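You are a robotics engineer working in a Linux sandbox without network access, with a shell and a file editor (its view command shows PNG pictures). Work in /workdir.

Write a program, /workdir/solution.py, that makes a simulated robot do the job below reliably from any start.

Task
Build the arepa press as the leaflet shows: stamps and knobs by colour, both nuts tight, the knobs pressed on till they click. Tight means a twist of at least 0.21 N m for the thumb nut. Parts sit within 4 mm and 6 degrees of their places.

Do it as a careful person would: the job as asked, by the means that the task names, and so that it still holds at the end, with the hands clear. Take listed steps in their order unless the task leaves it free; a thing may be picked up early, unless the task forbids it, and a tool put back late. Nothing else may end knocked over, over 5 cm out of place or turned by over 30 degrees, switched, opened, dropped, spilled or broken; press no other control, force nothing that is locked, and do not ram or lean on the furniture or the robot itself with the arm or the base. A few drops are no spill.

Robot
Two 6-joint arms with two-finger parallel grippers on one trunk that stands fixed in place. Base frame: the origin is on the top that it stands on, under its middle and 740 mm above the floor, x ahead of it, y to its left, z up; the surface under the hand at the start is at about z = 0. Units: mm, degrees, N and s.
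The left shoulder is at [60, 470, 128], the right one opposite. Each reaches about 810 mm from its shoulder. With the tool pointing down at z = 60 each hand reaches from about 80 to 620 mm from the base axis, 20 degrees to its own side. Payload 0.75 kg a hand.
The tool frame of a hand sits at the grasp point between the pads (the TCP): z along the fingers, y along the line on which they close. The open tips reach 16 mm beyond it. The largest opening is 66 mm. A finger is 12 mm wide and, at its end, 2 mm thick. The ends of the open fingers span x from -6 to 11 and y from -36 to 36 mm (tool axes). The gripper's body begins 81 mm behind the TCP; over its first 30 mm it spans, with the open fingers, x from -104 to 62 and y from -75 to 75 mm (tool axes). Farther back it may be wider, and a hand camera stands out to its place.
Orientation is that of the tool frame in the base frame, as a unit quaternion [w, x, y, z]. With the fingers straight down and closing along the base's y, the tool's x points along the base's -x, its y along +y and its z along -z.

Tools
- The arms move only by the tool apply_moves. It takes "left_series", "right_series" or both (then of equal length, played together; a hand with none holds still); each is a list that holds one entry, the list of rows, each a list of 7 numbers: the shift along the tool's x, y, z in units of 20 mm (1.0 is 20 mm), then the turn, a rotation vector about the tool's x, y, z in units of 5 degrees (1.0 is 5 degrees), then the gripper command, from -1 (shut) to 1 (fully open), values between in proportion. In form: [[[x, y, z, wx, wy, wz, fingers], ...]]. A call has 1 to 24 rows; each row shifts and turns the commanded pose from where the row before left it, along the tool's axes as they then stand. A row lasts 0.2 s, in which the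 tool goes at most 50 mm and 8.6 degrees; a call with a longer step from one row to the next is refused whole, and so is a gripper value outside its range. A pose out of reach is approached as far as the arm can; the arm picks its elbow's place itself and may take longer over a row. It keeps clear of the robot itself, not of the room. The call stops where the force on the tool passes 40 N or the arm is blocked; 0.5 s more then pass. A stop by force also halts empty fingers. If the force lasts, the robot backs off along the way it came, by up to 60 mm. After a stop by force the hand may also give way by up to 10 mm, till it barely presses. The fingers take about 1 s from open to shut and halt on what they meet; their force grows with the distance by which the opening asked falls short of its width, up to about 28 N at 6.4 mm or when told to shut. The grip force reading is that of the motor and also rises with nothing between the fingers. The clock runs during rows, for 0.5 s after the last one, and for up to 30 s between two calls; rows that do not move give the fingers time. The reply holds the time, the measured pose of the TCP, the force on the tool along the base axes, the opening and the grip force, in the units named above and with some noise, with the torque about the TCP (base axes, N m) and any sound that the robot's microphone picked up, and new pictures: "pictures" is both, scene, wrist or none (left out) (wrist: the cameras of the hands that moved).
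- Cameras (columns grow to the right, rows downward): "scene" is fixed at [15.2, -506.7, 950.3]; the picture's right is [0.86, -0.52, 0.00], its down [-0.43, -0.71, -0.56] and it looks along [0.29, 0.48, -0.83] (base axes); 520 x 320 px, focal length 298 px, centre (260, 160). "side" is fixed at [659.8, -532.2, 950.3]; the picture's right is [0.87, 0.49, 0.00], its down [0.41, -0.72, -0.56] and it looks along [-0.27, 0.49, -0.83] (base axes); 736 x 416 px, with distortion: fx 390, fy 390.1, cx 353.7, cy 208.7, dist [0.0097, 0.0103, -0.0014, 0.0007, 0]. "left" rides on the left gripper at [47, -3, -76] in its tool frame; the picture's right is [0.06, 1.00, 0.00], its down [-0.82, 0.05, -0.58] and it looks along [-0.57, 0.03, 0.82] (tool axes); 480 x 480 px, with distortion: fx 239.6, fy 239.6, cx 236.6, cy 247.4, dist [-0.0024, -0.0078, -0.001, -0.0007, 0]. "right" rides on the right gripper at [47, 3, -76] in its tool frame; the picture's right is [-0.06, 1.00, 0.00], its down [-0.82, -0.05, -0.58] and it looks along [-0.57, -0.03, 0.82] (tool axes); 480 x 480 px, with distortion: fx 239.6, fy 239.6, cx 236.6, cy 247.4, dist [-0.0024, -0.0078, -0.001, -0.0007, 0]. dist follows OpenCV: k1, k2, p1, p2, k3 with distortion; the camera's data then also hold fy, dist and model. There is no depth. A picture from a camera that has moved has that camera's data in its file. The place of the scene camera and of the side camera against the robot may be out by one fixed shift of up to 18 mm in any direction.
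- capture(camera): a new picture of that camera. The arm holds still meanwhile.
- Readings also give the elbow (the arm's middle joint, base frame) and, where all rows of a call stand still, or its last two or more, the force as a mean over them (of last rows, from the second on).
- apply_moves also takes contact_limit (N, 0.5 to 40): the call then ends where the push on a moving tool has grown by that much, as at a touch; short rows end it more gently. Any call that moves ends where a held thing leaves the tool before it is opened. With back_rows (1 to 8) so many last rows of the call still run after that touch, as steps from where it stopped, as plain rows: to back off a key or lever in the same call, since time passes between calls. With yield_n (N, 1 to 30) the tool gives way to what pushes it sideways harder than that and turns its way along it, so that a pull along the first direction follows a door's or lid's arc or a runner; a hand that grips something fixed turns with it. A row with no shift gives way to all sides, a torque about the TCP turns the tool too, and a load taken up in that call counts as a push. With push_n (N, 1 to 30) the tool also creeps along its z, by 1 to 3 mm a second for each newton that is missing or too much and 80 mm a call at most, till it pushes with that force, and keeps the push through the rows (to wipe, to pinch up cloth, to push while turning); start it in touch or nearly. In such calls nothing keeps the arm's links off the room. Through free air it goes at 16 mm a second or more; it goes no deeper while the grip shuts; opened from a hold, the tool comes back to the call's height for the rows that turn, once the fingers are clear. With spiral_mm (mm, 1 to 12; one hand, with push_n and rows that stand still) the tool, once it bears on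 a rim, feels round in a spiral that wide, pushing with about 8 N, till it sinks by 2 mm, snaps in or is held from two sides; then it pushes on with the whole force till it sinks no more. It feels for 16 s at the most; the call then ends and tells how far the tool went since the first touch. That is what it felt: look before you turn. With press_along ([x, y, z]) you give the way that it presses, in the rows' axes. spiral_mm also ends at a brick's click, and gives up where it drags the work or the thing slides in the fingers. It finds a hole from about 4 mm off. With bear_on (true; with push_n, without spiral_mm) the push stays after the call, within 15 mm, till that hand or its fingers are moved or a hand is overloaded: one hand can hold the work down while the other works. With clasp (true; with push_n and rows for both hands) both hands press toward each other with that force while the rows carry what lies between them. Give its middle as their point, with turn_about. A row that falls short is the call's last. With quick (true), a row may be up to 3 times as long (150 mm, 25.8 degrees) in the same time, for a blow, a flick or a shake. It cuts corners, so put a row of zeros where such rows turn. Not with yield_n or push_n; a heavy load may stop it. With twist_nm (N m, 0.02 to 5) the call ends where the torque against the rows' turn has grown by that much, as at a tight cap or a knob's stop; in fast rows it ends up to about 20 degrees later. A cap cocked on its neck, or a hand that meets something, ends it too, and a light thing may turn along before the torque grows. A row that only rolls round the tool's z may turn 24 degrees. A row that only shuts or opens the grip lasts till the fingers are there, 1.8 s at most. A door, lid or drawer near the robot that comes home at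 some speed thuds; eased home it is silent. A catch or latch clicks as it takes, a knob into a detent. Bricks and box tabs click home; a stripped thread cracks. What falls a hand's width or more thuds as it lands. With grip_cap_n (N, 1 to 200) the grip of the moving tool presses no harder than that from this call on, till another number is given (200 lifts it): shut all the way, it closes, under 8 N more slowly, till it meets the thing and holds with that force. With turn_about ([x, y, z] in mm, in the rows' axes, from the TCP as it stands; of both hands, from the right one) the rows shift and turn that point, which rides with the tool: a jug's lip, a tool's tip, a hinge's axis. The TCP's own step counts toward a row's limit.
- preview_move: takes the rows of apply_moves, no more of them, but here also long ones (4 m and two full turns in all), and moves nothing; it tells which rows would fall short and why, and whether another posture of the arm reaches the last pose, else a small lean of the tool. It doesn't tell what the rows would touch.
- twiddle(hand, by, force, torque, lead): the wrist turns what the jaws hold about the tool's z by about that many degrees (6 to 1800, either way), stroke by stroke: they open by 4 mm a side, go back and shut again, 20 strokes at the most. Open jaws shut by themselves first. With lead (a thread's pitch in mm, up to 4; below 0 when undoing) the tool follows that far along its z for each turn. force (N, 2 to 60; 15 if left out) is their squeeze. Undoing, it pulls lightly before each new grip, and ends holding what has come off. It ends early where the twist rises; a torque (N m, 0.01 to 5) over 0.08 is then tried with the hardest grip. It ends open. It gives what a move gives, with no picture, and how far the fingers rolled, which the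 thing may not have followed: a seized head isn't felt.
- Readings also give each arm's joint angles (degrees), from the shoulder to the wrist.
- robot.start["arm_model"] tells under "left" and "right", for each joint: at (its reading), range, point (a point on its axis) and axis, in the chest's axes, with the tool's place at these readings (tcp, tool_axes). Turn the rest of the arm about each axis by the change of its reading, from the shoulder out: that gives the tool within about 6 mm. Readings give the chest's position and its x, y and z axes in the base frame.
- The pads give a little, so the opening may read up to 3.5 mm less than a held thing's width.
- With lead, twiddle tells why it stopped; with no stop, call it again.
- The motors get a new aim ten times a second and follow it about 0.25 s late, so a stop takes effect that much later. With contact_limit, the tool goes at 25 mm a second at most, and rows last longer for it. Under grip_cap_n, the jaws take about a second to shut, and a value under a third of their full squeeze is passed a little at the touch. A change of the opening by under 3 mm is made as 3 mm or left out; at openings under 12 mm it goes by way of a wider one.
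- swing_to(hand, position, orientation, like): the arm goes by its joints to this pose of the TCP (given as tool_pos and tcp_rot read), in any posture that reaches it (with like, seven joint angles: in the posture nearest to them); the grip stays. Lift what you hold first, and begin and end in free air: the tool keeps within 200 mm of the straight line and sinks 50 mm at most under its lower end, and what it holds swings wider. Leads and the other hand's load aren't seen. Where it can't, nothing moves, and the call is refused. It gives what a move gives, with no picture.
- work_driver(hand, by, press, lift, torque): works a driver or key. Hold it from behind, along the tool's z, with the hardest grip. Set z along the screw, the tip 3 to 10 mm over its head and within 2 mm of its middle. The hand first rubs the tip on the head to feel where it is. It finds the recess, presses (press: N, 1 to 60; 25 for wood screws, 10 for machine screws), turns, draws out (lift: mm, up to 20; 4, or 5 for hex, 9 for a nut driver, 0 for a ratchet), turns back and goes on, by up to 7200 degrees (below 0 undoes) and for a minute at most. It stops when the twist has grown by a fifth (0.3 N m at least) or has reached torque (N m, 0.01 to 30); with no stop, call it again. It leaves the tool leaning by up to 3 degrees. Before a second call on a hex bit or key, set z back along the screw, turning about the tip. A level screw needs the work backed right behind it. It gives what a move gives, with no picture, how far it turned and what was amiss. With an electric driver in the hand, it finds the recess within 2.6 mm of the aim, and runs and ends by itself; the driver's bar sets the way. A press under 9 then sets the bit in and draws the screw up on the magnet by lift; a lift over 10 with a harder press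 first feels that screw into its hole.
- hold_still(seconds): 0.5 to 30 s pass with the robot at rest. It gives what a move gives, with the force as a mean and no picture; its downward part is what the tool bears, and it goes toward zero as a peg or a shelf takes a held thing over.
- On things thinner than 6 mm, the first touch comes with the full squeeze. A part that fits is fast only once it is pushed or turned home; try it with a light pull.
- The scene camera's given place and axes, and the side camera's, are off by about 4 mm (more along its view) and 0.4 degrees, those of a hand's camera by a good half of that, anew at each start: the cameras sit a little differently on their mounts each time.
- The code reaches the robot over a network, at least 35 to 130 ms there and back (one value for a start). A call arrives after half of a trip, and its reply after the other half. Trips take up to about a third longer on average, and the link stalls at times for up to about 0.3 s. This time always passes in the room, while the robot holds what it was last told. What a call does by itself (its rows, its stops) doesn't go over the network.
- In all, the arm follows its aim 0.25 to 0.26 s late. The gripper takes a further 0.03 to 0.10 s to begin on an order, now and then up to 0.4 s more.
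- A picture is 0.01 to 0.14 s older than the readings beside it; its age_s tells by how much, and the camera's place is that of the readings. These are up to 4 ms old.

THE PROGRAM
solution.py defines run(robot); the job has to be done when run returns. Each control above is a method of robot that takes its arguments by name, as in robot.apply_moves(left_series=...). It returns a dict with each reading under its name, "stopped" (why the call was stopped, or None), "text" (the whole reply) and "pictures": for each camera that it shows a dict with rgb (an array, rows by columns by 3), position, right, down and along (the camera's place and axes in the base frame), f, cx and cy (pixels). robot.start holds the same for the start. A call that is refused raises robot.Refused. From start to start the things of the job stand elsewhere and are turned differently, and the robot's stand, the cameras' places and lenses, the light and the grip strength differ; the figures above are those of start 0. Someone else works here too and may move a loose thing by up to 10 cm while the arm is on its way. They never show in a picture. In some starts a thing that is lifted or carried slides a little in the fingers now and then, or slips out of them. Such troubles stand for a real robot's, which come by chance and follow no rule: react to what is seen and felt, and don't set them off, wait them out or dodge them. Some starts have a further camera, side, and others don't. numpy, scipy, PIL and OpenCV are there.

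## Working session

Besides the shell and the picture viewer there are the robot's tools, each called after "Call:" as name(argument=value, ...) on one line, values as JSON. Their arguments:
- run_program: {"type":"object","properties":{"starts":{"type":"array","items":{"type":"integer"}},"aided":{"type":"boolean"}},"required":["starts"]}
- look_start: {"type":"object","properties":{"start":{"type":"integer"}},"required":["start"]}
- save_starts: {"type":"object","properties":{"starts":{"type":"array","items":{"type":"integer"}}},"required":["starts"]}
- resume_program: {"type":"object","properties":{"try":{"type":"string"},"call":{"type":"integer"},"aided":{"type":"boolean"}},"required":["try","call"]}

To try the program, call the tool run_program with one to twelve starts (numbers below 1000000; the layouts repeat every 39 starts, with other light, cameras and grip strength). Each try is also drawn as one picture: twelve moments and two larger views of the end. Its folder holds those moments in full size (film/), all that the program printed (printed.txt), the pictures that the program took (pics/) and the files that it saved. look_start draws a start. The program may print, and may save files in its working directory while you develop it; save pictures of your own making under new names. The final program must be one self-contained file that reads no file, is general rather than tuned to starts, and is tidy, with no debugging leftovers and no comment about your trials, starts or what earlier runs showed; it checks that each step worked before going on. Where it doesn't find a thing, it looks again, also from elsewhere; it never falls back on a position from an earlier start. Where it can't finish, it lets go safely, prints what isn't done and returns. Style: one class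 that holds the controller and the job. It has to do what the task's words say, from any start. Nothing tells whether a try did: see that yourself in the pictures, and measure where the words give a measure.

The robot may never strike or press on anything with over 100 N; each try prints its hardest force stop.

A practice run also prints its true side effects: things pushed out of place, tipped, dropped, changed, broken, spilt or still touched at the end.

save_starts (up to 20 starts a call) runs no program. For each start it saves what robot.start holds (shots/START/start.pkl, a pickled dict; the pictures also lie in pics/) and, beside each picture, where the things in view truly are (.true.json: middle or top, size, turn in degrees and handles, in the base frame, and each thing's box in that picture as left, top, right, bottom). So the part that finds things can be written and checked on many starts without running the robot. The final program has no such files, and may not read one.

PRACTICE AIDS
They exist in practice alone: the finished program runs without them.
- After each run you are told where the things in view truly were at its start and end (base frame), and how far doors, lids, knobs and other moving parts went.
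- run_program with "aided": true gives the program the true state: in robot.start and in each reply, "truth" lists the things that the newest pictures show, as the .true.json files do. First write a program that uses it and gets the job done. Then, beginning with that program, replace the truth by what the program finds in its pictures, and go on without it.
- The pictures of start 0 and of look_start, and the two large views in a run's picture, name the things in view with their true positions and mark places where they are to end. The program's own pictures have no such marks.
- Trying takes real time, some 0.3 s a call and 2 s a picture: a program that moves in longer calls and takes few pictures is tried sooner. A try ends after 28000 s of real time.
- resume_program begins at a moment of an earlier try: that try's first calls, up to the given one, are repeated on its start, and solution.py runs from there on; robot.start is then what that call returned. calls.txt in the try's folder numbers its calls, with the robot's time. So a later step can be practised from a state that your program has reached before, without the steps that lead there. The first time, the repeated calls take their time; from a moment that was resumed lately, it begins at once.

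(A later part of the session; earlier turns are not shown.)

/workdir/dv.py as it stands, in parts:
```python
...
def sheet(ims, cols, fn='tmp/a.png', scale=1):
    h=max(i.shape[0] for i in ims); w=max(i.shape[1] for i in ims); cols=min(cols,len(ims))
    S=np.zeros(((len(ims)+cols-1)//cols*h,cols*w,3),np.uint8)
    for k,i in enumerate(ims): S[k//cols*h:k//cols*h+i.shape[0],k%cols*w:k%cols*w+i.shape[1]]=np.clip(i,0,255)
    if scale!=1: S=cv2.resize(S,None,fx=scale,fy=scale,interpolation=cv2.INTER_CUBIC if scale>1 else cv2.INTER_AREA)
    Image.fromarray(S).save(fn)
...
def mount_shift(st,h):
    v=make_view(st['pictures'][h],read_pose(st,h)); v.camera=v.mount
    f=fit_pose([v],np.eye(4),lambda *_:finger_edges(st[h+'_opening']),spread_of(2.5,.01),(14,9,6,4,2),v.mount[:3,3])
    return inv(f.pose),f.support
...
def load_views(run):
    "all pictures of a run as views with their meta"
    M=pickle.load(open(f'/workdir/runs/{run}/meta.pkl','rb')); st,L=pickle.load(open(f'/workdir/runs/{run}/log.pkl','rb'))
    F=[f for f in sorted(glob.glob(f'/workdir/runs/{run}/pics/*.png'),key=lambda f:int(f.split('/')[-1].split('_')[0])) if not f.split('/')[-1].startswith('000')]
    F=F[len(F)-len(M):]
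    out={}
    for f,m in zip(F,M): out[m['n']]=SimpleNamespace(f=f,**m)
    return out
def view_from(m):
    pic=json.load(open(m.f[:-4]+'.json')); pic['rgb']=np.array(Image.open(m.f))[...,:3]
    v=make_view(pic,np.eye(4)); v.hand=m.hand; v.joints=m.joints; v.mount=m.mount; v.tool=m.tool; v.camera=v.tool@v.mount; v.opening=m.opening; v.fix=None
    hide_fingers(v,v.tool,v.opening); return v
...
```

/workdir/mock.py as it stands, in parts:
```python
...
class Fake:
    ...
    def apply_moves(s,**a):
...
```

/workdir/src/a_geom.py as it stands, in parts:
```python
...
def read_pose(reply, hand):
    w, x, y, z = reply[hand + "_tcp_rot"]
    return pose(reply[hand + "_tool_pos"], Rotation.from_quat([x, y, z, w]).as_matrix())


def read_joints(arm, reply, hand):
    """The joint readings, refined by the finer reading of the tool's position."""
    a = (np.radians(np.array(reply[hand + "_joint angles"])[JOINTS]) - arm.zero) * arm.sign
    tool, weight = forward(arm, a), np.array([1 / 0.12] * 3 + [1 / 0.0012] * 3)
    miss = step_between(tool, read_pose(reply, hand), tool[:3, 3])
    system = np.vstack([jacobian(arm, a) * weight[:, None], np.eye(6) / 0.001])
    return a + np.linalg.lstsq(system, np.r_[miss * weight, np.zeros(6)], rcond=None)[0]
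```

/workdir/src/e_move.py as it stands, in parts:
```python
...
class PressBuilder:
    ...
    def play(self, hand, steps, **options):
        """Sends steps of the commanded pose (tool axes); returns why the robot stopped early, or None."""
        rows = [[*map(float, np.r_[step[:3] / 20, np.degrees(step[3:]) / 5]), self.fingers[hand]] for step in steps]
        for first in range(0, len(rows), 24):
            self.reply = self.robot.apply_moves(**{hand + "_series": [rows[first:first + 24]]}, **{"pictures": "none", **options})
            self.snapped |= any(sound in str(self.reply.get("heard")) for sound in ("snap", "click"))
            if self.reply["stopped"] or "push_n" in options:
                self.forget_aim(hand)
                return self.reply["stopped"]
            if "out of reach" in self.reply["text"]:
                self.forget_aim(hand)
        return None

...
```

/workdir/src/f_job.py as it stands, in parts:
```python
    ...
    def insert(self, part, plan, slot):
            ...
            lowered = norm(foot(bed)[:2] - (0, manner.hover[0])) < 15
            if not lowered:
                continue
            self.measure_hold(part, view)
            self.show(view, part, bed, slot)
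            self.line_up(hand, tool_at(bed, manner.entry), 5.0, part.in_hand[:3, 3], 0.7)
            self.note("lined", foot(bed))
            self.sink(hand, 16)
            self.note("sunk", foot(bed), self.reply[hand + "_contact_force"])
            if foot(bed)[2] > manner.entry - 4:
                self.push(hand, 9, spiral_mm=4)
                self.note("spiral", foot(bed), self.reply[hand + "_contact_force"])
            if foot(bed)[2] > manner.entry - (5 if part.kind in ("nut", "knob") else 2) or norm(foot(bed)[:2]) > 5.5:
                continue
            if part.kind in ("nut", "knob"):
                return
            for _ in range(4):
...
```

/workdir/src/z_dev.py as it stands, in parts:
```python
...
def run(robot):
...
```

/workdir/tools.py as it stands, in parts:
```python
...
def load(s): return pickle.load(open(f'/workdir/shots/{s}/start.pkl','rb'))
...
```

```bash
cd /workdir && python - <<'E'
from dv import *
ims=[]
def add(run,ns):
    V=load_views(run)
    for n in ns:
        if n not in V: print(run,n,'missing',[k for k in V if abs(k-n)<12]); continue
        v=view_from(V[n]); im=np.ascontiguousarray(np.clip(v.rgb,0,255).astype(np.uint8)); cv2.putText(im,f'{run[-2:]} {n}',(5,20),0,.6,(255,0,255),2); ims.append(im)
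add('018_start18',(81,83,93)); add('018_start14',(358,367,379)); add('018_start21',(438,440,449)); add('018_start13',(460,463))
sheet(ims,4,scale=.8)
for s,rng in ((14,range(360,370)),(18,range(83,90))):
    st,L=pickle.load(open(f'runs/018_start{s}/log.pkl','rb'))
    for n in rng:
        k,a,o=L[n-1]; h='left' if 'left_series' in a else 'right'; print(n,len(a[h+'_series'][0]),o[h+'_tool_pos'],o[h+'_joint angles'],o[h+'_opening'],o[h+'_contact_force'],[ (t['centre'],t['tilt']) for t in o['truth'] if 'ring' in t['name'] and s==18 and t['centre'][1]>100 and t['centre'][0]<350])
E
```

```text
018_start13 460 missing [452, 461, 463, 466]
360 8 [391.8, 143.3, 122.9] [44.7, 4.1, 0.0, 113.9, -0.9, 25.2, 1.5] 30.0 [-3.1, 4.9, 5.6] []
361 2 [393.6, 140.4, 113.9] [45.1, 5.2, 0.0, 114.9, -3.0, 22.0, 4.2] 28.1 [-12.6, 16.3, 14.6] []
362 2 [393.6, 140.4, 113.9] [45.1, 5.2, 0.0, 114.9, -3.0, 22.0, 4.1] 28.1 [-13.0, 16.0, 14.1] []
363 2 [393.3, 140.5, 113.6] [45.1, 5.2, 0.0, 114.9, -2.8, 22.2, 3.9] 48.0 [-1.5, 0.3, -2.3] []
364 2 [383.4, 145.7, 103.6] [45.6, 5.2, 0.0, 115.7, -2.8, 24.4, 3.8] 48.0 [7.5, -6.8, -0.4] []
365 7 [395.3, 137.0, 104.1] [45.5, 27.0, 0.0, 75.5, -1.6, 80.3, 3.7] 48.0 [-11.0, 11.0, -2.7] []
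366 9 [368.2, 104.2, 109.8] [49.3, 27.1, 0.0, 74.2, 1.3, 80.3, 163.8] 45.9 [-15.1, -13.9, 1.4] []
367 1 [368.4, 104.2, 109.9] [49.3, 27.1, 0.0, 74.2, 1.3, 80.3, 164.1] 45.9 [-16.7, -11.9, 0.0] []
368 8 [368.7, 104.2, 109.9] [49.3, 25.8, 0.0, 76.3, 1.4, 77.5, 164.8] 44.9 [-4.2, -29.9, 18.8] []
369 9 [366.3, 104.4, 109.9] [49.5, 25.5, 0.0, 76.7, 1.3, 77.5, 164.3] 47.9 [0.6, -1.5, 1.1] []
83 1 [308.8, 87.2, 83.3] [65.2, 36.8, 0.0, 66.9, 2.9, 49.1, -2.8] 66.1 [2.8, 4.2, 6.3] [([320.0, 118.0, 14.0], 0)]
84 4 [317.9, 105.8, 41.3] [65.2, 44.2, 0.0, 61.8, 3.1, 47.1, -3.1] 66.1 [-9.4, -19.2, 0.6] [([320.0, 118.0, 14.0], 0)]
85 8 [326.0, 114.4, 36.9] [64.7, 46.3, 0.0, 59.1, 3.6, 46.4, -3.4] 65.8 [3.7, 5.9, 6.6] [([306.0, 122.0, 14.0], 0)]
86 9 [324.6, 111.2, 35.0] [64.7, 46.3, 0.0, 59.1, 3.4, 47.4, -3.3] 65.8 [-3.1, -8.6, 8.2] [([304.0, 123.0, 14.0], 1)]
87 9 [323.8, 113.1, 35.2] [64.8, 46.4, 0.0, 58.9, 3.6, 47.2, -3.5] 65.8 [0.0, -7.3, 8.6] [([303.0, 123.0, 15.0], 2)]
88 2 [320.3, 113.3, 25.9] [65.1, 47.3, 0.0, 58.9, 3.8, 47.1, -4.0] 4.5 [-5.5, -11.0, 4.0] [([294.0, 126.0, 16.0], 3)]
89 2 [322.0, 112.8, 25.8] [65.1, 47.5, 0.0, 58.5, 3.0, 47.6, -3.9] 4.5 [-10.6, -19.8, 1.1] [([296.0, 126.0, 16.0], 4)]
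```

View /workdir/tmp/a.png

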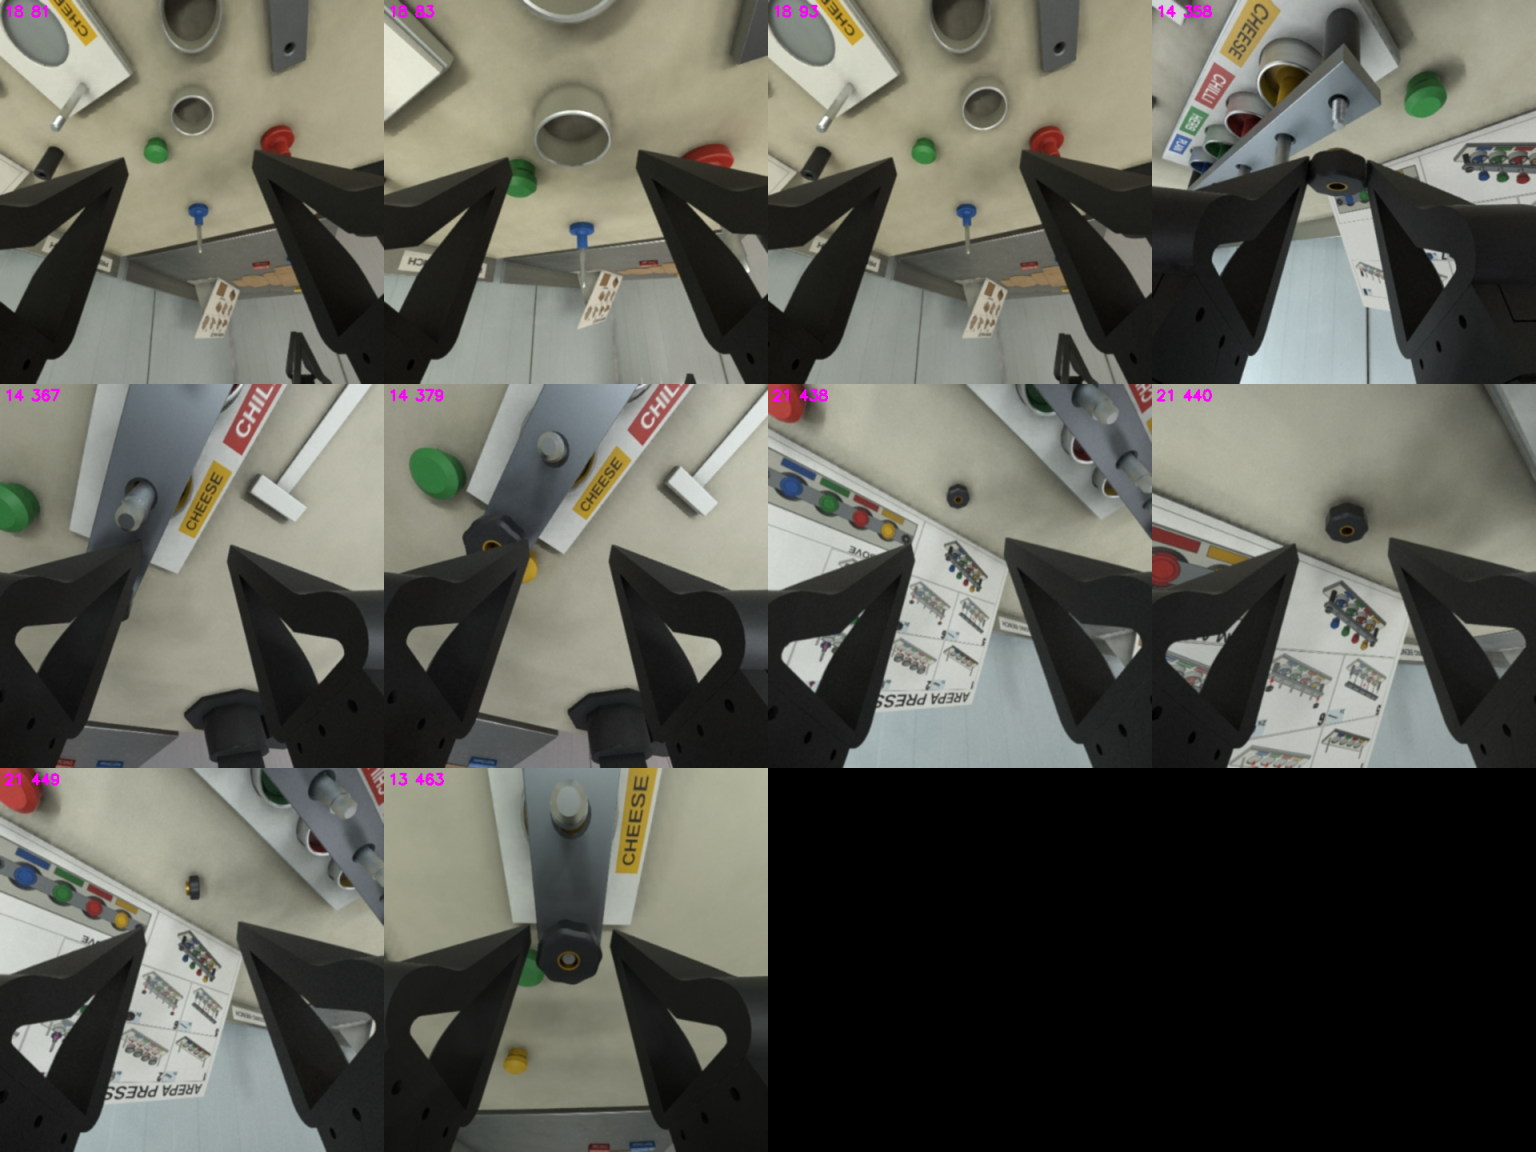

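```bash
cd /workdir && python - <<'E'
from dv import *
def dump(run,rng,n0=0):
    st,L=pickle.load(open(f'runs/{run}/log.pkl','rb')); print(run)
    for n in rng:
        k,a,o=L[n-1-n0]; h='left' if 'left_series' in a else 'right'; R=np.array(a[h+'_series'][0]); T=read_pose(L[n-2-n0][2],h)
        print(n,len(R),'cmd',T[:3,:3]@R[:,:3].sum(0)*20,'went',np.array(o[h+'_tool_pos'])-T[:3,3],'z',o[h+'_tool_pos'][2],o[h+'_opening'],o[h+'_contact_force'],{k:v for k,v in a.items() if k in('push_n','spiral_mm')},(o['stopped'] or '')[17:60],round(o['time_s']-L[n-2-n0][2]['time_s'],1))
dump('015_start6',range(600,610),586); dump('018_start14',range(360,366))
E
grep -h "force on the tool" -B2 runs/018_start19/notes.txt runs/018_start20/notes.txt | sed 's/  */ /g; s/apply_moves //; s/; the commanded.*//' | cut -c1-110 | head -30; grep -A8 "435 PLAN" runs/018_start21/notes.txt | sed 's/  */ /g'
```

```text
015_start6
600 8 cmd [ -0.26  -1.48 -14.62] went [ 0.2 -0.4 -0.5] z 157.6 36.2 [-1.1, 0.6, -1.6] {}  2.1
601 2 cmd [0. 0. 0.] went [ -0.8   0.9 -14.8] z 142.8 36.2 [-4.0, 7.5, 8.7] {'push_n': 9, 'spiral_mm': 4}  18.2
602 8 cmd [0. 0. 0.] went [ 0.   0.1 -0.1] z 142.7 36.2 [0.9, 0.9, 11.8] {'push_n': 8}  2.2
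603 8 cmd [0. 0. 0.] went [ 0.3 -0.6 -0.3] z 142.4 36.2 [6.7, -5.6, 17.9] {'push_n': 14}  2.1
604 8 cmd [0. 0. 0.] went [ 0.2 -0.2 -0.5] z 141.9 36.2 [7.5, -8.6, 26.9] {'push_n': 20}  2.2
605 8 cmd [0. 0. 0.] went [ 0.5 -1.1 -0.5] z 141.4 36.2 [8.1, -7.3, 35.2] {'push_n': 28}  2.2
606 2 cmd [ 0. -0.  0.] went [0. 0. 0.] z 141.4 36.2 [8.0, -7.2, 34.8] {}  1.0
607 2 cmd [0. 0. 0.] went [ -4.5   2.9 -33.6] z 107.8 54.2 [0.9, 0.0, 4.6] {}  1.1
608 5 cmd [-14.29  13.24  36.29] went [-12.4  10.5  13.2] z 121.0 54.2 [-0.2, 0.5, -6.5] {}  1.6
609 1 cmd [0. 0. 0.] went [ 0.  -0.1  0.2] z 121.2 54.2 [-0.2, 0.9, -6.9] {}  0.8
018_start14
360 8 cmd [  0.47  -0.68 -14.81] went [ 1.  -0.3 -8.7] z 122.9 30.0 [-3.1, 4.9, 5.6] {}  2.2
361 2 cmd [0. 0. 0.] went [ 1.8 -2.9 -9. ] z 113.9 28.1 [-12.6, 16.3, 14.6] {'push_n': 9, 'spiral_mm': 4}  17.6
362 2 cmd [ 0. -0.  0.] went [0. 0. 0.] z 113.9 28.1 [-13.0, 16.0, 14.1] {}  1.0
363 2 cmd [0. 0. 0.] went [-0.3  0.1 -0.3] z 113.6 48.0 [-1.5, 0.3, -2.3] {}  1.6
364 2 cmd [-8.77  8.13 14.3 ] went [ -9.9   5.2 -10. ] z 103.6 48.0 [7.5, -6.8, -0.4] {}  1.0
365 7 cmd [11.88 -6.92 -3.48] went [11.9 -8.7  0.5] z 104.1 48.0 [-11.0, 11.0, -2.7] {}  2.0
 471 twist 0.2 149.37
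 472 twist 0.25 152.13
 !! 473 stopped in row 2 (left hand): the force on the tool passed its limit at 40 N (the readings are from af
 473 twist -0.06 154.95
 473 stroke 320.67 8.4 False
 !! 475 stopped in row 7 (left hand): the force on the tool passed its limit at 42 N (the readings are from af
--
 466 nut 28 0.54 [-160. 5.2 91.1]
 467 line_up [-26.5 -25.8 -0. ] [-2.8 -0.7 0.4 -2.7 -1.3 -0.5]
 !! 468 stopped in row 9 (left hand): the force on the tool passed its limit at 40 N (the readings are from af
 468 line_up [-26.6 -23.9 -0. ] [-2.9 -0.9 0.1 -2.2 -0.6 -0.2]
 !! 469 stopped in row 10 (left hand): the force on the tool passed its limit at 40 N (the readings are from a
--
 !! 470 stopped in row 6 (left hand): the arm was blocked (hand on something outside)
 470 line_up [-28.1 -20.7 -0. ] [-3.1 -0.7 -1. -1.4 1.4 1.9]
 !! 471 stopped in row 6 (left hand): the force on the tool passed its limit at 40 N (the readings are from af
 471 line_up [-24.1 -22.6 -0. ] [-3.1 -0.7 -0.8 -1. 0.1 1.2]
 !! 472 stopped in row 5 (left hand): the force on the tool passed its limit at 40 N (the readings are from af
 472 line_up [-24.4 -22.4 -0. ] [-2.9 -0.7 -0.8 -1.4 0.2 1.5]
 !! 473 stopped in row 5 (left hand): the force on the tool passed its limit at 40 N (the readings are from af
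 473 line_up [-23.7 -22.8 -0. ] [-2.8 -0.7 -0.8 -1.6 0. 1.3]
 !! 474 stopped in row 5 (left hand): the force on the tool passed its limit at 40 N (the readings are from af
--
 478 nut 23 0.61 [-161.5 6.3 91.2]
 479 line_up [-23.5 -23.8 -0. ] [-2.6 -0.7 -1. -2.3 -0. 0.8]
 !! 480 stopped in row 3 (left hand): the force on the tool passed its limit at 40 N (the readings are from af
 480 line_up [-24.8 -23.7 -0. ] [-2.6 -0.8 -0.7 -2.5 -0.1 2.1]
 !! 481 stopped in row 5 (left hand): the force on the tool passed its limit at 40 N (the readings are from af
 481 line_up [-25.3 -24.1 -0. ] [-2.8 -0.9 -0.6 -2.2 -0.2 1.8]
 !! 482 stopped in row 4 (left hand): the force on the tool passed its limit at 40 N (the readings are from af
 435 PLAN nut None 162.0 [564.4 -32.5 0. ] right 28 4.6 True
 438 refind [0.6 0.1 0.1] 31 1.0
 440 refind [-0.9 -0.6 0.3] 52 0.94
 442 line_up [2.3 1.1 0. ] [-0.1 0.6 -0.9 0.2 0.1 0. ]
 443 line_up [-1. -0.5 -0. ] [-0. -0.2 0.2 0.1 0.1 -0. ]
 443 before grip [-0.8 -0.4 0.9 0. 0.2 -0. ]
 444 gripped 17.3 33.1
 447 PLAN nut None 162.0 [564.1 -33. 0.4] right 28 4.6 True
 449 refind [-0.6 3.7 -0. ] 30 0.5
```

```bash
cd /workdir && cat > solution.py <<'E'
import numpy as np
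def run(robot):
    st={'o':robot.start}
    def rep(tag,o):
        print(tag,round(o['time_s']-st['o']['time_s'],1),o['left_tool_pos'],o['left_contact_force'],(o['stopped'] or '')[:90]); st['o']=o; return o
    def mv(tag,rows,**k): return rep(tag,robot.apply_moves(left_series=[[[0,0,z/20,0,0,0,-1] for z in rows]],pictures='none',**k))
    z=robot.start['left_tool_pos'][2]
    rep('over',robot.apply_moves(left_series=[[[1,0,0,0,0,0,-1]]*4],pictures='none'))
    mv('down',[(z-35)/8]*8+[0])
    for way in ('limit','swing','limit','swing','spiral'):
        mv('push',[0]*14,push_n=20) if way!='spiral' else mv('spiral',[0,0],push_n=9,spiral_mm=4)
        if way=='swing':
            o=st['o']
            try: rep('swing',robot.swing_to(hand='left',position=o['left_tool_pos'],orientation=o['left_tcp_rot'],like=o['left_joint angles']))
            except robot.Refused as e: print('refused',e)
        else: mv('limit',[1]*6,contact_limit=0.5)
        mv('rest',[0,0])
        mv('up20',[-10,-10,0])
    mv('up',[-30,-30,0])
E
```

```text
(no output)
```

Call:
run_program(starts=[0], aided=true)

```text
start 0: the program ran to its end; ended at 54 s after 23 calls; force stops 0; side effects: none; picture: runs/019_start0/film.png
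truly, at the start (base frame, mm): arepa press bed middle [387.0, 14.0, 52.0], turned -90.0 degrees; mould ring middle [194.0, -387.0, 14.0], turned 111.0 degrees; yellow dough stamp middle [322.0, -366.0, 56.0], turned -45.0 degrees; mould ring middle [150.0, 39.0, 14.0], turned -46.0 degrees; red dough stamp middle [308.0, 297.0, 56.0], turned 58.0 degrees; mould ring middle [445.0, -293.0, 14.0], turned 0.0 degrees; green dough stamp middle [327.0, -489.0, 56.0], turned 97.0 degrees; mould ring middle [233.0, 400.0, 14.0], turned 136.0 degrees; blue dough stamp middle [328.0, 387.0, 56.0], turned 92.0 degrees; guide bridge middle [286.0, -50.0, 18.0], turned -90.0 degrees; spacer sleeve middle [641.0, 242.0, 28.0], turned 8.0 degrees; spacer sleeve middle [575.0, -190.0, 28.0], turned -130.0 degrees; yellow palm knob middle [602.0, 321.0, 15.0], turned -96.0 degrees; red palm knob middle [496.0, -386.0, 15.0], turned 80.0 degrees; green palm knob middle [486.0, 279.0, 15.0], turned 55.0 degrees; blue palm knob middle [579.0, -280.0, 15.0], turned 172.0 degrees
truly, at the end (base frame, mm): arepa press bed middle [387.0, 14.0, 52.0], turned -90.0 degrees; mould ring middle [194.0, -387.0, 14.0], turned 111.0 degrees; yellow dough stamp middle [322.0, -366.0, 56.0], turned -45.0 degrees; mould ring middle [150.0, 39.0, 14.0], turned -46.0 degrees; red dough stamp middle [308.0, 297.0, 56.0], turned 58.0 degrees; mould ring middle [445.0, -293.0, 14.0], turned 0.0 degrees; green dough stamp middle [327.0, -489.0, 56.0], turned 97.0 degrees; mould ring middle [233.0, 400.0, 14.0], turned 136.0 degrees; blue dough stamp middle [326.0, 389.0, 56.0], turned 92.0 degrees; guide bridge middle [286.0, -50.0, 18.0], turned -90.0 degrees; spacer sleeve middle [641.0, 242.0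, 28.0], turned 8.0 degrees; spacer sleeve middle [575.0, -190.0, 28.0], turned -130.0 degrees; yellow palm knob middle [602.0, 321.0, 15.0], turned -96.0 degrees; red palm knob middle [496.0, -386.0, 15.0], turned 80.0 degrees; green palm knob middle [486.0, 279.0, 15.0], turned 55.0 degrees; blue palm knob middle [579.0, -280.0, 15.0], turned 172.0 degrees
over 1.4 [337.1, 347.4, 248.6] [10.8, -3.7, 5.6] 
down 2.4 [336.0, 345.6, 39.8] [1.4, -1.7, 5.8] 
push 3.4 [339.6, 345.8, 38.2] [-0.3, -1.0, 21.8] 
limit 1.0 [339.6, 345.8, 38.4] [0.6, -0.9, 6.4] stopped in row 2 (left hand): the force on the tool changed by as much as was asked; the c
rest 1.0 [339.6, 345.8, 38.4] [0.5, -1.2, 5.8] 
up20 1.2 [335.7, 347.3, 50.8] [1.3, -1.6, -8.2] 
push 3.4 [345.1, 343.9, 39.4] [-0.9, -2.1, 29.8] 
swing 0.8 [345.1, 344.1, 39.5] [-2.1, -0.5, 9.3] 
rest 1.0 [345.1, 344.1, 39.5] [-1.6, -0.6, 9.5] 
up20 1.2 [338.7, 347.5, 47.4] [0.8, -0.1, -9.3] 
push 3.4 [348.4, 344.2, 40.2] [-4.1, -0.1, 23.2] 
limit 1.0 [348.4, 344.2, 40.4] [0.6, 0.0, 3.8] stopped in row 2 (left hand): the force on the tool changed by as much as was asked; the c
rest 1.0 [348.4, 344.2, 40.4] [0.5, -0.8, 3.8] 
up20 1.2 [343.2, 346.4, 51.6] [1.1, -1.6, -8.4] 
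push 3.4 [355.2, 342.5, 41.6] [-2.9, -0.6, 30.6] 
swing 0.8 [354.8, 343.0, 41.5] [-1.0, 0.0, 11.5] 
rest 1.0 [354.8, 343.0, 41.5] [-0.5, -0.6, 10.1] 
up20 1.2 [347.5, 346.6, 49.6] [0.5, 0.0, -9.1] 
spiral 19.6 [357.3, 343.0, 25.4] [-8.1, 1.7, 7.3] 
limit 1.0 [356.0, 343.3, 25.5] [-2.1, 0.8, -0.1] stopped in row 2 (left hand): the force on the tool changed by as much as was asked; the c
rest 1.0 [354.5, 344.2, 25.2] [-3.8, 1.2, -0.9] 
up20 1.2 [350.0, 347.6, 37.3] [1.6, -1.1, -8.3] 
up 1.2 [342.5, 349.0, 98.5] [1.8, 0.0, -8.5]
```

```bash
cd /workdir && ls && cat mk && wc -l src/*.py && cat src/a_geom.py src/b_view.py
```

```text
__pycache__
c10.py
c11.py
c12.py
c13.py
c14.py
c15.py
c16.py
c17.py
c18.py
c2.py
c3.py
c4.py
c5.py
c6.py
c7.py
c8.py
c9.py
calib.py
dev_base.py
dv.py
e.py
kin.py
mk
mock.py
nt
ov.py
pics
runs
s1.py
s2.py
s3.py
s4.py
s5.py
s6.py
shots
solution.py
src
start0
tmp
tools.py
#!/bin/bash
cd /workdir; cat src/[a-f]_*.py src/z_dev.py > solution.py; printf '%s\n' "$@" >> solution.py; python -m py_compile solution.py
  180 src/a_geom.py
  220 src/b_view.py
  325 src/c_shapes.py
  176 src/d_plan.py
  270 src/e_move.py
  394 src/f_job.py
   52 src/z_dev.py
 1617 total
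"""Builds the arepa press: rings, stamps, sleeves, bridge, thumb nuts and knobs, in the leaflet's order.

Both hands first survey the bench. The bed, whose shape is known, serves as the target that calibrates
each arm. Every part is then found again from close by, picked, measured in the fingers together with
the bed, fitted, and checked by eye. Lengths are in mm, angles in radians unless a name says otherwise.
"""
import itertools
from math import acos, atan2, cos, degrees, hypot, pi, radians, sin
from types import SimpleNamespace

import cv2
import numpy as np
from scipy.optimize import least_squares
from scipy.spatial.transform import Rotation

# ---------------------------------------------------------------- geometry

UP = np.array([0.0, 0.0, 1.0])
norm = np.linalg.norm
inv = np.linalg.inv


def rot(vector):
    return cv2.Rodrigues(np.asarray(vector, float))[0]


def rotvec(R):
    return Rotation.from_matrix(R).as_rotvec()


def rot_x(a):
    return np.array([[1, 0, 0], [0, cos(a), -sin(a)], [0, sin(a), cos(a)]])


def rot_y(a):
    return np.array([[cos(a), 0, sin(a)], [0, 1, 0], [-sin(a), 0, cos(a)]])


def rot_z(a):
    return np.array([[cos(a), -sin(a), 0], [sin(a), cos(a), 0], [0, 0, 1]])


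def pose(position=(0, 0, 0), R=None):
    T = np.eye(4)
    T[:3, 3] = position
    if R is not None:
        T[:3, :3] = R
    return T


def carry(T, points):
    return np.asarray(points, float) @ T[:3, :3].T + T[:3, 3]


def raised(T, height):
    return pose(UP * height) @ T


def nudged(T, step, pivot):
    """T shifted by step[:3] and turned by step[3:] about the pivot."""
    R = rot(step[3:])
    return pose(pivot + step[:3] - R @ pivot, R) @ T


def step_between(A, B, pivot):
    """The step for which nudged(A, step, pivot) is B."""
    D = B @ inv(A)
    return np.r_[carry(D, pivot) - pivot, rotvec(D[:3, :3])]


def tilt_deg(T):
    return degrees(acos(min(1.0, T[2, 2])))


def heading(T):
    return atan2(T[1, 0], T[0, 0])


def levelled(T):
    """The pose on the bench's top that is nearest to T."""
    return pose(T[:3, 3] * (1, 1, 0), rot_z(heading(T)))


def pointing_down(yaw_deg, lean_deg=0.0):
    """Tool axes with the fingers down, leaning toward the yaw direction, and the camera behind them."""
    return rot_z(radians(yaw_deg)) @ rot_y(radians(-lean_deg)) @ np.diag([-1.0, 1.0, -1.0])


# ---------------------------------------------------------------- arms

JOINTS = [0, 1, 3, 4, 5, 6]
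FLANGE = np.array([[0.0, 0, 1], [0, 1, 0], [-1, 0, 0]])
# Expected size of an arm's errors: joint offsets, base shift, tool shift, tool turn, sag of three joints.
ERROR_SIZE = np.r_[np.radians([2.5] * 6), [6.0] * 3, [3.0] * 3, np.radians([0.6] * 2), np.radians([0.5] * 3)]


def make_arm(model, chest):
    """Links and joint conventions of an arm, with angles that are zero when it points straight ahead."""
    points = np.array(model["point"])[JOINTS] + chest
    tcp = np.array(model["tcp"]) + chest
    links = norm(np.diff([points[1], points[2], points[4], tcp], axis=0), axis=1)
    arm = SimpleNamespace(shoulder=points[1], links=links, error=np.zeros(len(ERROR_SIZE)))
    angles = inverse(arm, pose(tcp, np.array(model["tool_axes"]).T))
    arm.sign = np.sign((chain(arm, angles)[2] * np.array(model["axis"])[JOINTS]).sum(1))
    arm.zero = np.radians(np.array(model["at"])[JOINTS]) - arm.sign * angles
    limits = (np.radians(np.array(model["range"])[JOINTS]) - arm.zero[:, None]) * arm.sign[:, None]
    arm.low, arm.high = limits.min(1), limits.max(1)
    return arm


def chain(arm, a):
    """The tool's pose at the joint angles a, and a point and the direction of each joint's axis."""
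    base = rot_z(a[0])
    upper, fore = base @ rot_y(a[1]), base @ rot_y(a[1] + a[2])
    hand = fore @ rot_x(a[3]) @ rot_y(a[4])
    elbow = arm.shoulder + upper[:, 0] * arm.links[0]
    wrist = elbow + fore[:, 0] * arm.links[1]
    tool = pose(wrist + hand[:, 0] * arm.links[2], hand @ rot_x(a[5]) @ FLANGE)
    points = np.array([arm.shoulder, arm.shoulder, elbow, wrist, wrist, wrist])
    return tool, points, np.array([UP, base[:, 1], base[:, 1], fore[:, 0], hand[:, 1], hand[:, 0]])


def forward(arm, a):
    return chain(arm, a)[0]


def jacobian(arm, a):
    tool, points, axes = chain(arm, a)
    return np.vstack([np.cross(axes, tool[:3, 3] - points).T, axes.T])


def inverse(arm, T):
    """Joint angles (elbow up) for a tool pose, or None beyond the arm's reach."""
    upper, fore, hand = arm.links
    wrist = T[:3, 3] - T[:3, 2] * hand - arm.shoulder
    bend = (wrist @ wrist - upper ** 2 - fore ** 2) / (2 * upper * fore)
    if abs(bend) >= 1:
        return None
    azimuth, bend = atan2(wrist[1], wrist[0]), acos(bend)
    lift = -atan2(wrist[2], hypot(wrist[0], wrist[1])) - atan2(fore * sin(bend), upper + fore * cos(bend))
    M = (rot_z(azimuth) @ rot_y(lift + bend)).T @ T[:3, :3] @ FLANGE.T
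    pitch = acos(min(1.0, max(-1.0, M[0, 0])))
    return np.array([azimuth, lift, bend, atan2(M[1, 0], -M[2, 0]), pitch, atan2(M[0, 1], M[0, 2])])


def joint_error(error, a):
    """What the true joint angles have over their readings: offsets, and sag under the links' weight."""
    upper, fore = cos(a[1]), cos(a[1] + a[2])
    return error[:6] + np.array([0, error[14] * (upper + fore), error[15] * fore, 0, error[16] * cos(a[1] + a[2] + a[4]), 0])


def tool_error(error):
    return pose(error[9:12], rot([error[12], error[13], 0]))


def true_pose(arm, a, error=None):
    """Where the tool truly is when the joints read a."""
    error = arm.error if error is None else error
    return pose(error[6:9]) @ forward(arm, a + joint_error(error, a)) @ tool_error(error)


def readings_for(arm, T):
    """The joint readings at which the tool truly is at T, or None."""
    a = inverse(arm, pose(-arm.error[6:9]) @ T @ inv(tool_error(arm.error)))
    return None if a is None else a - joint_error(arm.error, a - joint_error(arm.error, a))


def read_pose(reply, hand):
    w, x, y, z = reply[hand + "_tcp_rot"]
    return pose(reply[hand + "_tool_pos"], Rotation.from_quat([x, y, z, w]).as_matrix())


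def read_joints(arm, reply, hand):
    """The joint readings, refined by the finer reading of the tool's position."""
    a = (np.radians(np.array(reply[hand + "_joint angles"])[JOINTS]) - arm.zero) * arm.sign
    tool, weight = forward(arm, a), np.array([1 / 0.12] * 3 + [1 / 0.0012] * 3)
    miss = step_between(tool, read_pose(reply, hand), tool[:3, 3])
    system = np.vstack([jacobian(arm, a) * weight[:, None], np.eye(6) / 0.001])
    return a + np.linalg.lstsq(system, np.r_[miss * weight, np.zeros(6)], rcond=None)[0]


# ---------------------------------------------------------------- pictures

COLOURS = ("yellow", "red", "green", "blue")


def make_view(picture, tool_read):
    """A hand camera's picture with its lens, its given mount on the tool and its feature maps."""
    u, _, vt = np.linalg.svd(np.array([picture["right"], picture["down"], picture["along"]]).T)
    rgb = cv2.GaussianBlur(picture["rgb"].astype(np.float32), (0, 0), 0.7)
    rgb *= 160 / max(float(np.percentile(rgb[:190:4, ::4, 1], 65)), 20.0)
    return SimpleNamespace(
        rgb=rgb, maps={}, mount=inv(tool_read) @ pose(picture["position"], u @ vt),
        focal=np.array([picture["f"], picture.get("fy", picture["f"])]),
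        centre=np.array([picture["cx"], picture["cy"]]), dist=np.array(picture.get("dist", np.zeros(5)), float),
        free=np.ones(rgb.shape[:2], np.uint8))


def altered(view, **changes):
    return SimpleNamespace(**{**vars(view), "free": view.free.copy(), **changes})


def feature(view, name):
    """A map that is high on things of the named look; a clear edge in it is a step of about 0.3."""
    if name not in view.maps:
        r, g, b = cv2.split(view.rgb)
        top = np.maximum(np.maximum(r, g), b) + 15
        view.maps[name] = {
            "yellow": lambda: (np.minimum(r * 0.8, g) - b - np.maximum(0, 0.6 * r - g)) / top,
            "red": lambda: (r - np.maximum(1.6 * g - 0.6 * b, b)) / top,
            "green": lambda: (g - np.maximum(r, b)) / top * 1.3,
            "blue": lambda: (b - np.maximum(r, g * 0.9)) / top,
            "steel": lambda: (b - r) / top * 2,
            "hollow": lambda: -np.log(b + 25),
            "dark": lambda: -top / 160,
        }[name]()
    return view.maps[name]


def distort(view, x, y):
    k1, k2, p1, p2, k3 = view.dist
    r2 = np.minimum(x * x + y * y, 3.0)
    gain = 1 + r2 * (k1 + r2 * (k2 + r2 * k3))
    return np.stack([x * gain + 2 * p1 * x * y + p2 * (r2 + 2 * x * x),
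                     y * gain + p1 * (r2 + 2 * y * y) + 2 * p2 * x * y], -1)


def project(view, points):
    X = (np.asarray(points, float) - view.camera[:3, 3]) @ view.camera[:3, :3]
    depth = np.maximum(X[..., 2], 2.0)
    return distort(view, X[..., 0] / depth, X[..., 1] / depth) * view.focal + view.centre


def lift_pixel(view, pixel, height):
    """The point at this height that a pixel shows; None if the pixel looks too level or upward."""
    seen = (np.asarray(pixel, float) - view.centre) / view.focal
    ray = view.camera[:3, :3] @ np.r_[2 * seen - distort(view, *seen), 1.0]
    if ray[2] > -0.25 * norm(ray):
        return None
    return view.camera[:3, 3] + ray * (height - view.camera[2, 3]) / ray[2]


def sample(image, uv, interpolation=cv2.INTER_LINEAR, border=cv2.BORDER_REPLICATE):
    uv = np.asarray(uv, np.float32)
    grid = uv.reshape(-1, uv.shape[-2] if uv.ndim > 2 else 1, 2)
    values = cv2.remap(image, grid, None, interpolation, borderMode=border)
    return values.reshape(uv.shape[:-1] + image.shape[2:])


def level_grid(x0, x1, y0, y1, z, cell):
    x, y = np.meshgrid(np.arange(x0, x1, cell), np.arange(y0, y1, cell), indexing="ij")
    return np.stack([x, y, np.full_like(x, z)], -1).astype(float)


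def visible(mask, uv):
    return sample(mask, uv, cv2.INTER_NEAREST, cv2.BORDER_CONSTANT) > 0


def cover(mask, view, points, margin=3):
    """Clears the mask where a convex body with these corners stands in the picture."""
    hull = cv2.convexHull(np.clip(project(view, points), -3000, 3000).round().astype(np.int32))
    cv2.fillConvexPoly(mask, hull, 0)
    if margin:
        cv2.polylines(mask, [hull], True, 0, 2 * margin)


# ---------------------------------------------------------------- fitting shapes to edges

def circle(centre, radius, count=24):
    """Points and directions of a level circle, with its inside on the left."""
    a = np.arange(count) * 2 * pi / count
    return (np.stack([np.cos(a), np.sin(a), 0 * a], 1) * radius + centre,
            np.stack([-np.sin(a), np.cos(a), 0 * a], 1))


def segment(start, end, spacing):
    start, end = np.array(start, float), np.array(end, float)
    count = max(2, int(norm(end - start) / spacing))
    along = (np.arange(count)[:, None] + 0.5) / count
    return start + (end - start) * along, np.tile((end - start) / norm(end - start), (count, 1))


def rectangle(x0, x1, y0, y1, z, spacing):
    corners = [(x0, y0, z), (x1, y0, z), (x1, y1, z), (x0, y1, z)]
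    sides = [segment(corners[i], corners[(i + 1) % 4], spacing) for i in range(4)]
    return np.vstack([side[0] for side in sides]), np.vstack([side[1] for side in sides])


def silhouette(view, T, corners, spacing=3.0):
    """Points and directions along the outline of a convex body, as this view sees it at the pose T."""
    uv = project(view, carry(T, corners)).astype(np.float32)
    order = cv2.convexHull(uv, clockwise=True, returnPoints=False).ravel()
    order = np.r_[order, order[0]]
    run = np.r_[0, np.cumsum(norm(np.diff(uv[order], axis=0), axis=1))]
    at = np.linspace(0, run[-1], int(np.clip(run[-1] / spacing, 24, 90)), endpoint=False)
    points = np.stack([np.interp(at, run, corners[order, k]) for k in range(3)], 1)
    directions = np.roll(points, -1, 0) - np.roll(points, 1, 0)
    return points, directions / np.maximum(norm(directions, axis=1), 1e-6)[:, None]


def edge_response(view, look, uv, normal, offsets):
    """How strongly an edge of this look shows at each offset (px) along each point's outward normal."""
    image = view.rgb if look == "any" else feature(view, look)
    side = np.stack([-normal[:, 1], normal[:, 0]], 1)[:, None]

    def profile(shift):
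        at = uv[:, None] + normal[:, None] * (offsets + shift)[:, None]
        return sum(sample(image, at + k * side) for k in (-1, 0, 1)) / 3

    blur_shift = -0.7 if look == "hollow" else 0.0
    step = profile(blur_shift - 0.8) - profile(blur_shift + 0.8)
    return norm(step, axis=-1) / 200 if look == "any" else step


def edges_in_view(view, T, edges):
    """Of a list of (look, points, directions), the points that can be seen, with their pixels and normals."""
    for look, points, directions in edges:
        world = carry(T, points)
        uv = project(view, world)
        along = project(view, world + directions @ T[:3, :3].T * 0.2) - uv
        normal = np.stack([-along[:, 1], along[:, 0]], 1) / np.maximum(norm(along, axis=1), 1e-6)[:, None]
        seen = visible(view.free, uv)
        if seen.any():
            yield look, points[seen], uv[seen], normal[seen]


def match_edges(view, T, edges, reach):
    """For each model point in view: the point, the nearest clear edge within reach px, its normal and strength."""
    offsets = np.arange(-reach - 0.5, reach + 0.51, 0.5)
    found = []
    for look, points, uv, normal in edges_in_view(view, T, edges):
        response = edge_response(view, look, uv, normal, offsets)
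        inner = response[:, 1:-1]
        peaks = np.where((inner >= response[:, :-2]) & (inner >= response[:, 2:]) & (inner > 0), inner, 0)
        best = (np.sqrt(peaks) * (1 - 0.5 * (offsets[1:-1] / reach) ** 2)).argmax(1)
        rows = np.arange(len(best))
        before, peak, after = (response[rows, best + k] for k in range(3))
        fine = np.clip(0.5 * (before - after) / np.minimum(before - 2 * peak + after, -1e-9), -1, 1)
        found.append((points, uv + normal * (offsets[best + 1] + 0.5 * fine)[:, None], normal, peaks[rows, best]))
    return [np.concatenate(column) for column in zip(*found)]


def edge_slopes(view, world, normal, pivot):
    """How far (px) each point moves along its normal for a unit of each component of a step."""
    across = (project(view, world + np.vstack([np.zeros(3), np.eye(3) * 0.05])[:, None]) * normal).sum(-1)
    slope = (across[1:] - across[0]).T / 0.05
    return np.column_stack([slope, np.cross(world - pivot, slope)])


def scan_pose(views, guess, model, ways, pivot):
    """Tries steps along the given ways, as (component, reach, count), in all combinations; returns the pose with the most edges."""
    shares = np.array(list(itertools.product(*[np.linspace(-1, 1, count) for _, _, count in ways])))
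    units = np.array([np.eye(6)[k] * (reach if k < 3 else radians(reach)) for k, reach, _ in ways])
    offsets = np.arange(-40, 40.1, 0.5)
    for scale in (1.0, 0.3):
        steps, score = shares * scale @ units, np.zeros(len(shares))
        for view in views:
            for look, points, uv, normal in edges_in_view(view, guess, model(view, guess)):
                response = np.maximum(edge_response(view, look, uv, normal, offsets), 1e-4).astype(np.float32)
                response = np.tanh(response / 0.06) * (response / cv2.dilate(response, np.ones((1, 7)))) ** 2
                moved = steps @ edge_slopes(view, carry(guess, points), normal, pivot).T
                index = np.clip((moved + 40.25) * 2, 0, len(offsets) - 1).astype(int)
                score += response[np.arange(len(uv)), index].sum(1) - 0.06 * len(uv) * scale * norm(shares, axis=1)
        guess = nudged(guess, steps[score.argmax()], pivot)
    return guess


def fit_pose(views, guess, model, spread, reaches, pivot=None, start=None):
    """Moves a model from its guessed pose till its edges lie on those of the pictures.

    model(view, T) gives the edges; spread is the guess's uncertainty (shift, and turn about the pivot).
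    The result holds the pose, how many points were in view, the share of them that found their edge,
    and the information that the pictures gave about the step."""
    pivot = guess[:3, 3] if pivot is None else pivot
    step = np.zeros(6) if start is None else step_between(guess, start, pivot)
    for reach in reaches:
        T = nudged(guess, step, pivot)
        matched = [(view, match_edges(view, T, model(view, T), reach)) for view in views]
        matched = [(view, matches) for view, matches in matched if matches]
        if sum(len(matches[0]) for _, matches in matched) < 10:
            return SimpleNamespace(pose=guess, count=0, support=0.0, information=np.zeros((6, 6)))
        strength = np.concatenate([matches[3] for _, matches in matched])
        trust = np.clip(strength / 0.05 - 0.5, 0, 1) / (0.5 + 0.15 * reach) ** 2
        for _ in range(3):
            T, rows = nudged(guess, step, pivot), []
            for view, (points, edge, normal, _) in matched:
                world = carry(T, points)
                rows.append(np.column_stack([edge_slopes(view, world, normal, pivot + step[:3]),
                                             ((project(view, world) - edge) * normal).sum(1)]))
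            J, miss = np.vstack(rows)[:, :6], np.vstack(rows)[:, 6]
            weight = trust / (1 + (miss / (0.5 * reach)) ** 2) ** 2
            information = J.T @ (J * weight[:, None])
            step = step - np.linalg.solve(information + np.diag(spread ** -2.0), J.T @ (weight * miss) + step / spread ** 2)
    hits = (abs(miss) < 1.2) & (strength > 0.04)
    return SimpleNamespace(pose=nudged(guess, step, pivot), count=len(hits), support=hits.mean(), information=information)


def spread_of(shift, turn_deg):
    return np.r_[np.broadcast_to(shift, 3), np.radians(np.broadcast_to(turn_deg, 3))].astype(float)
```

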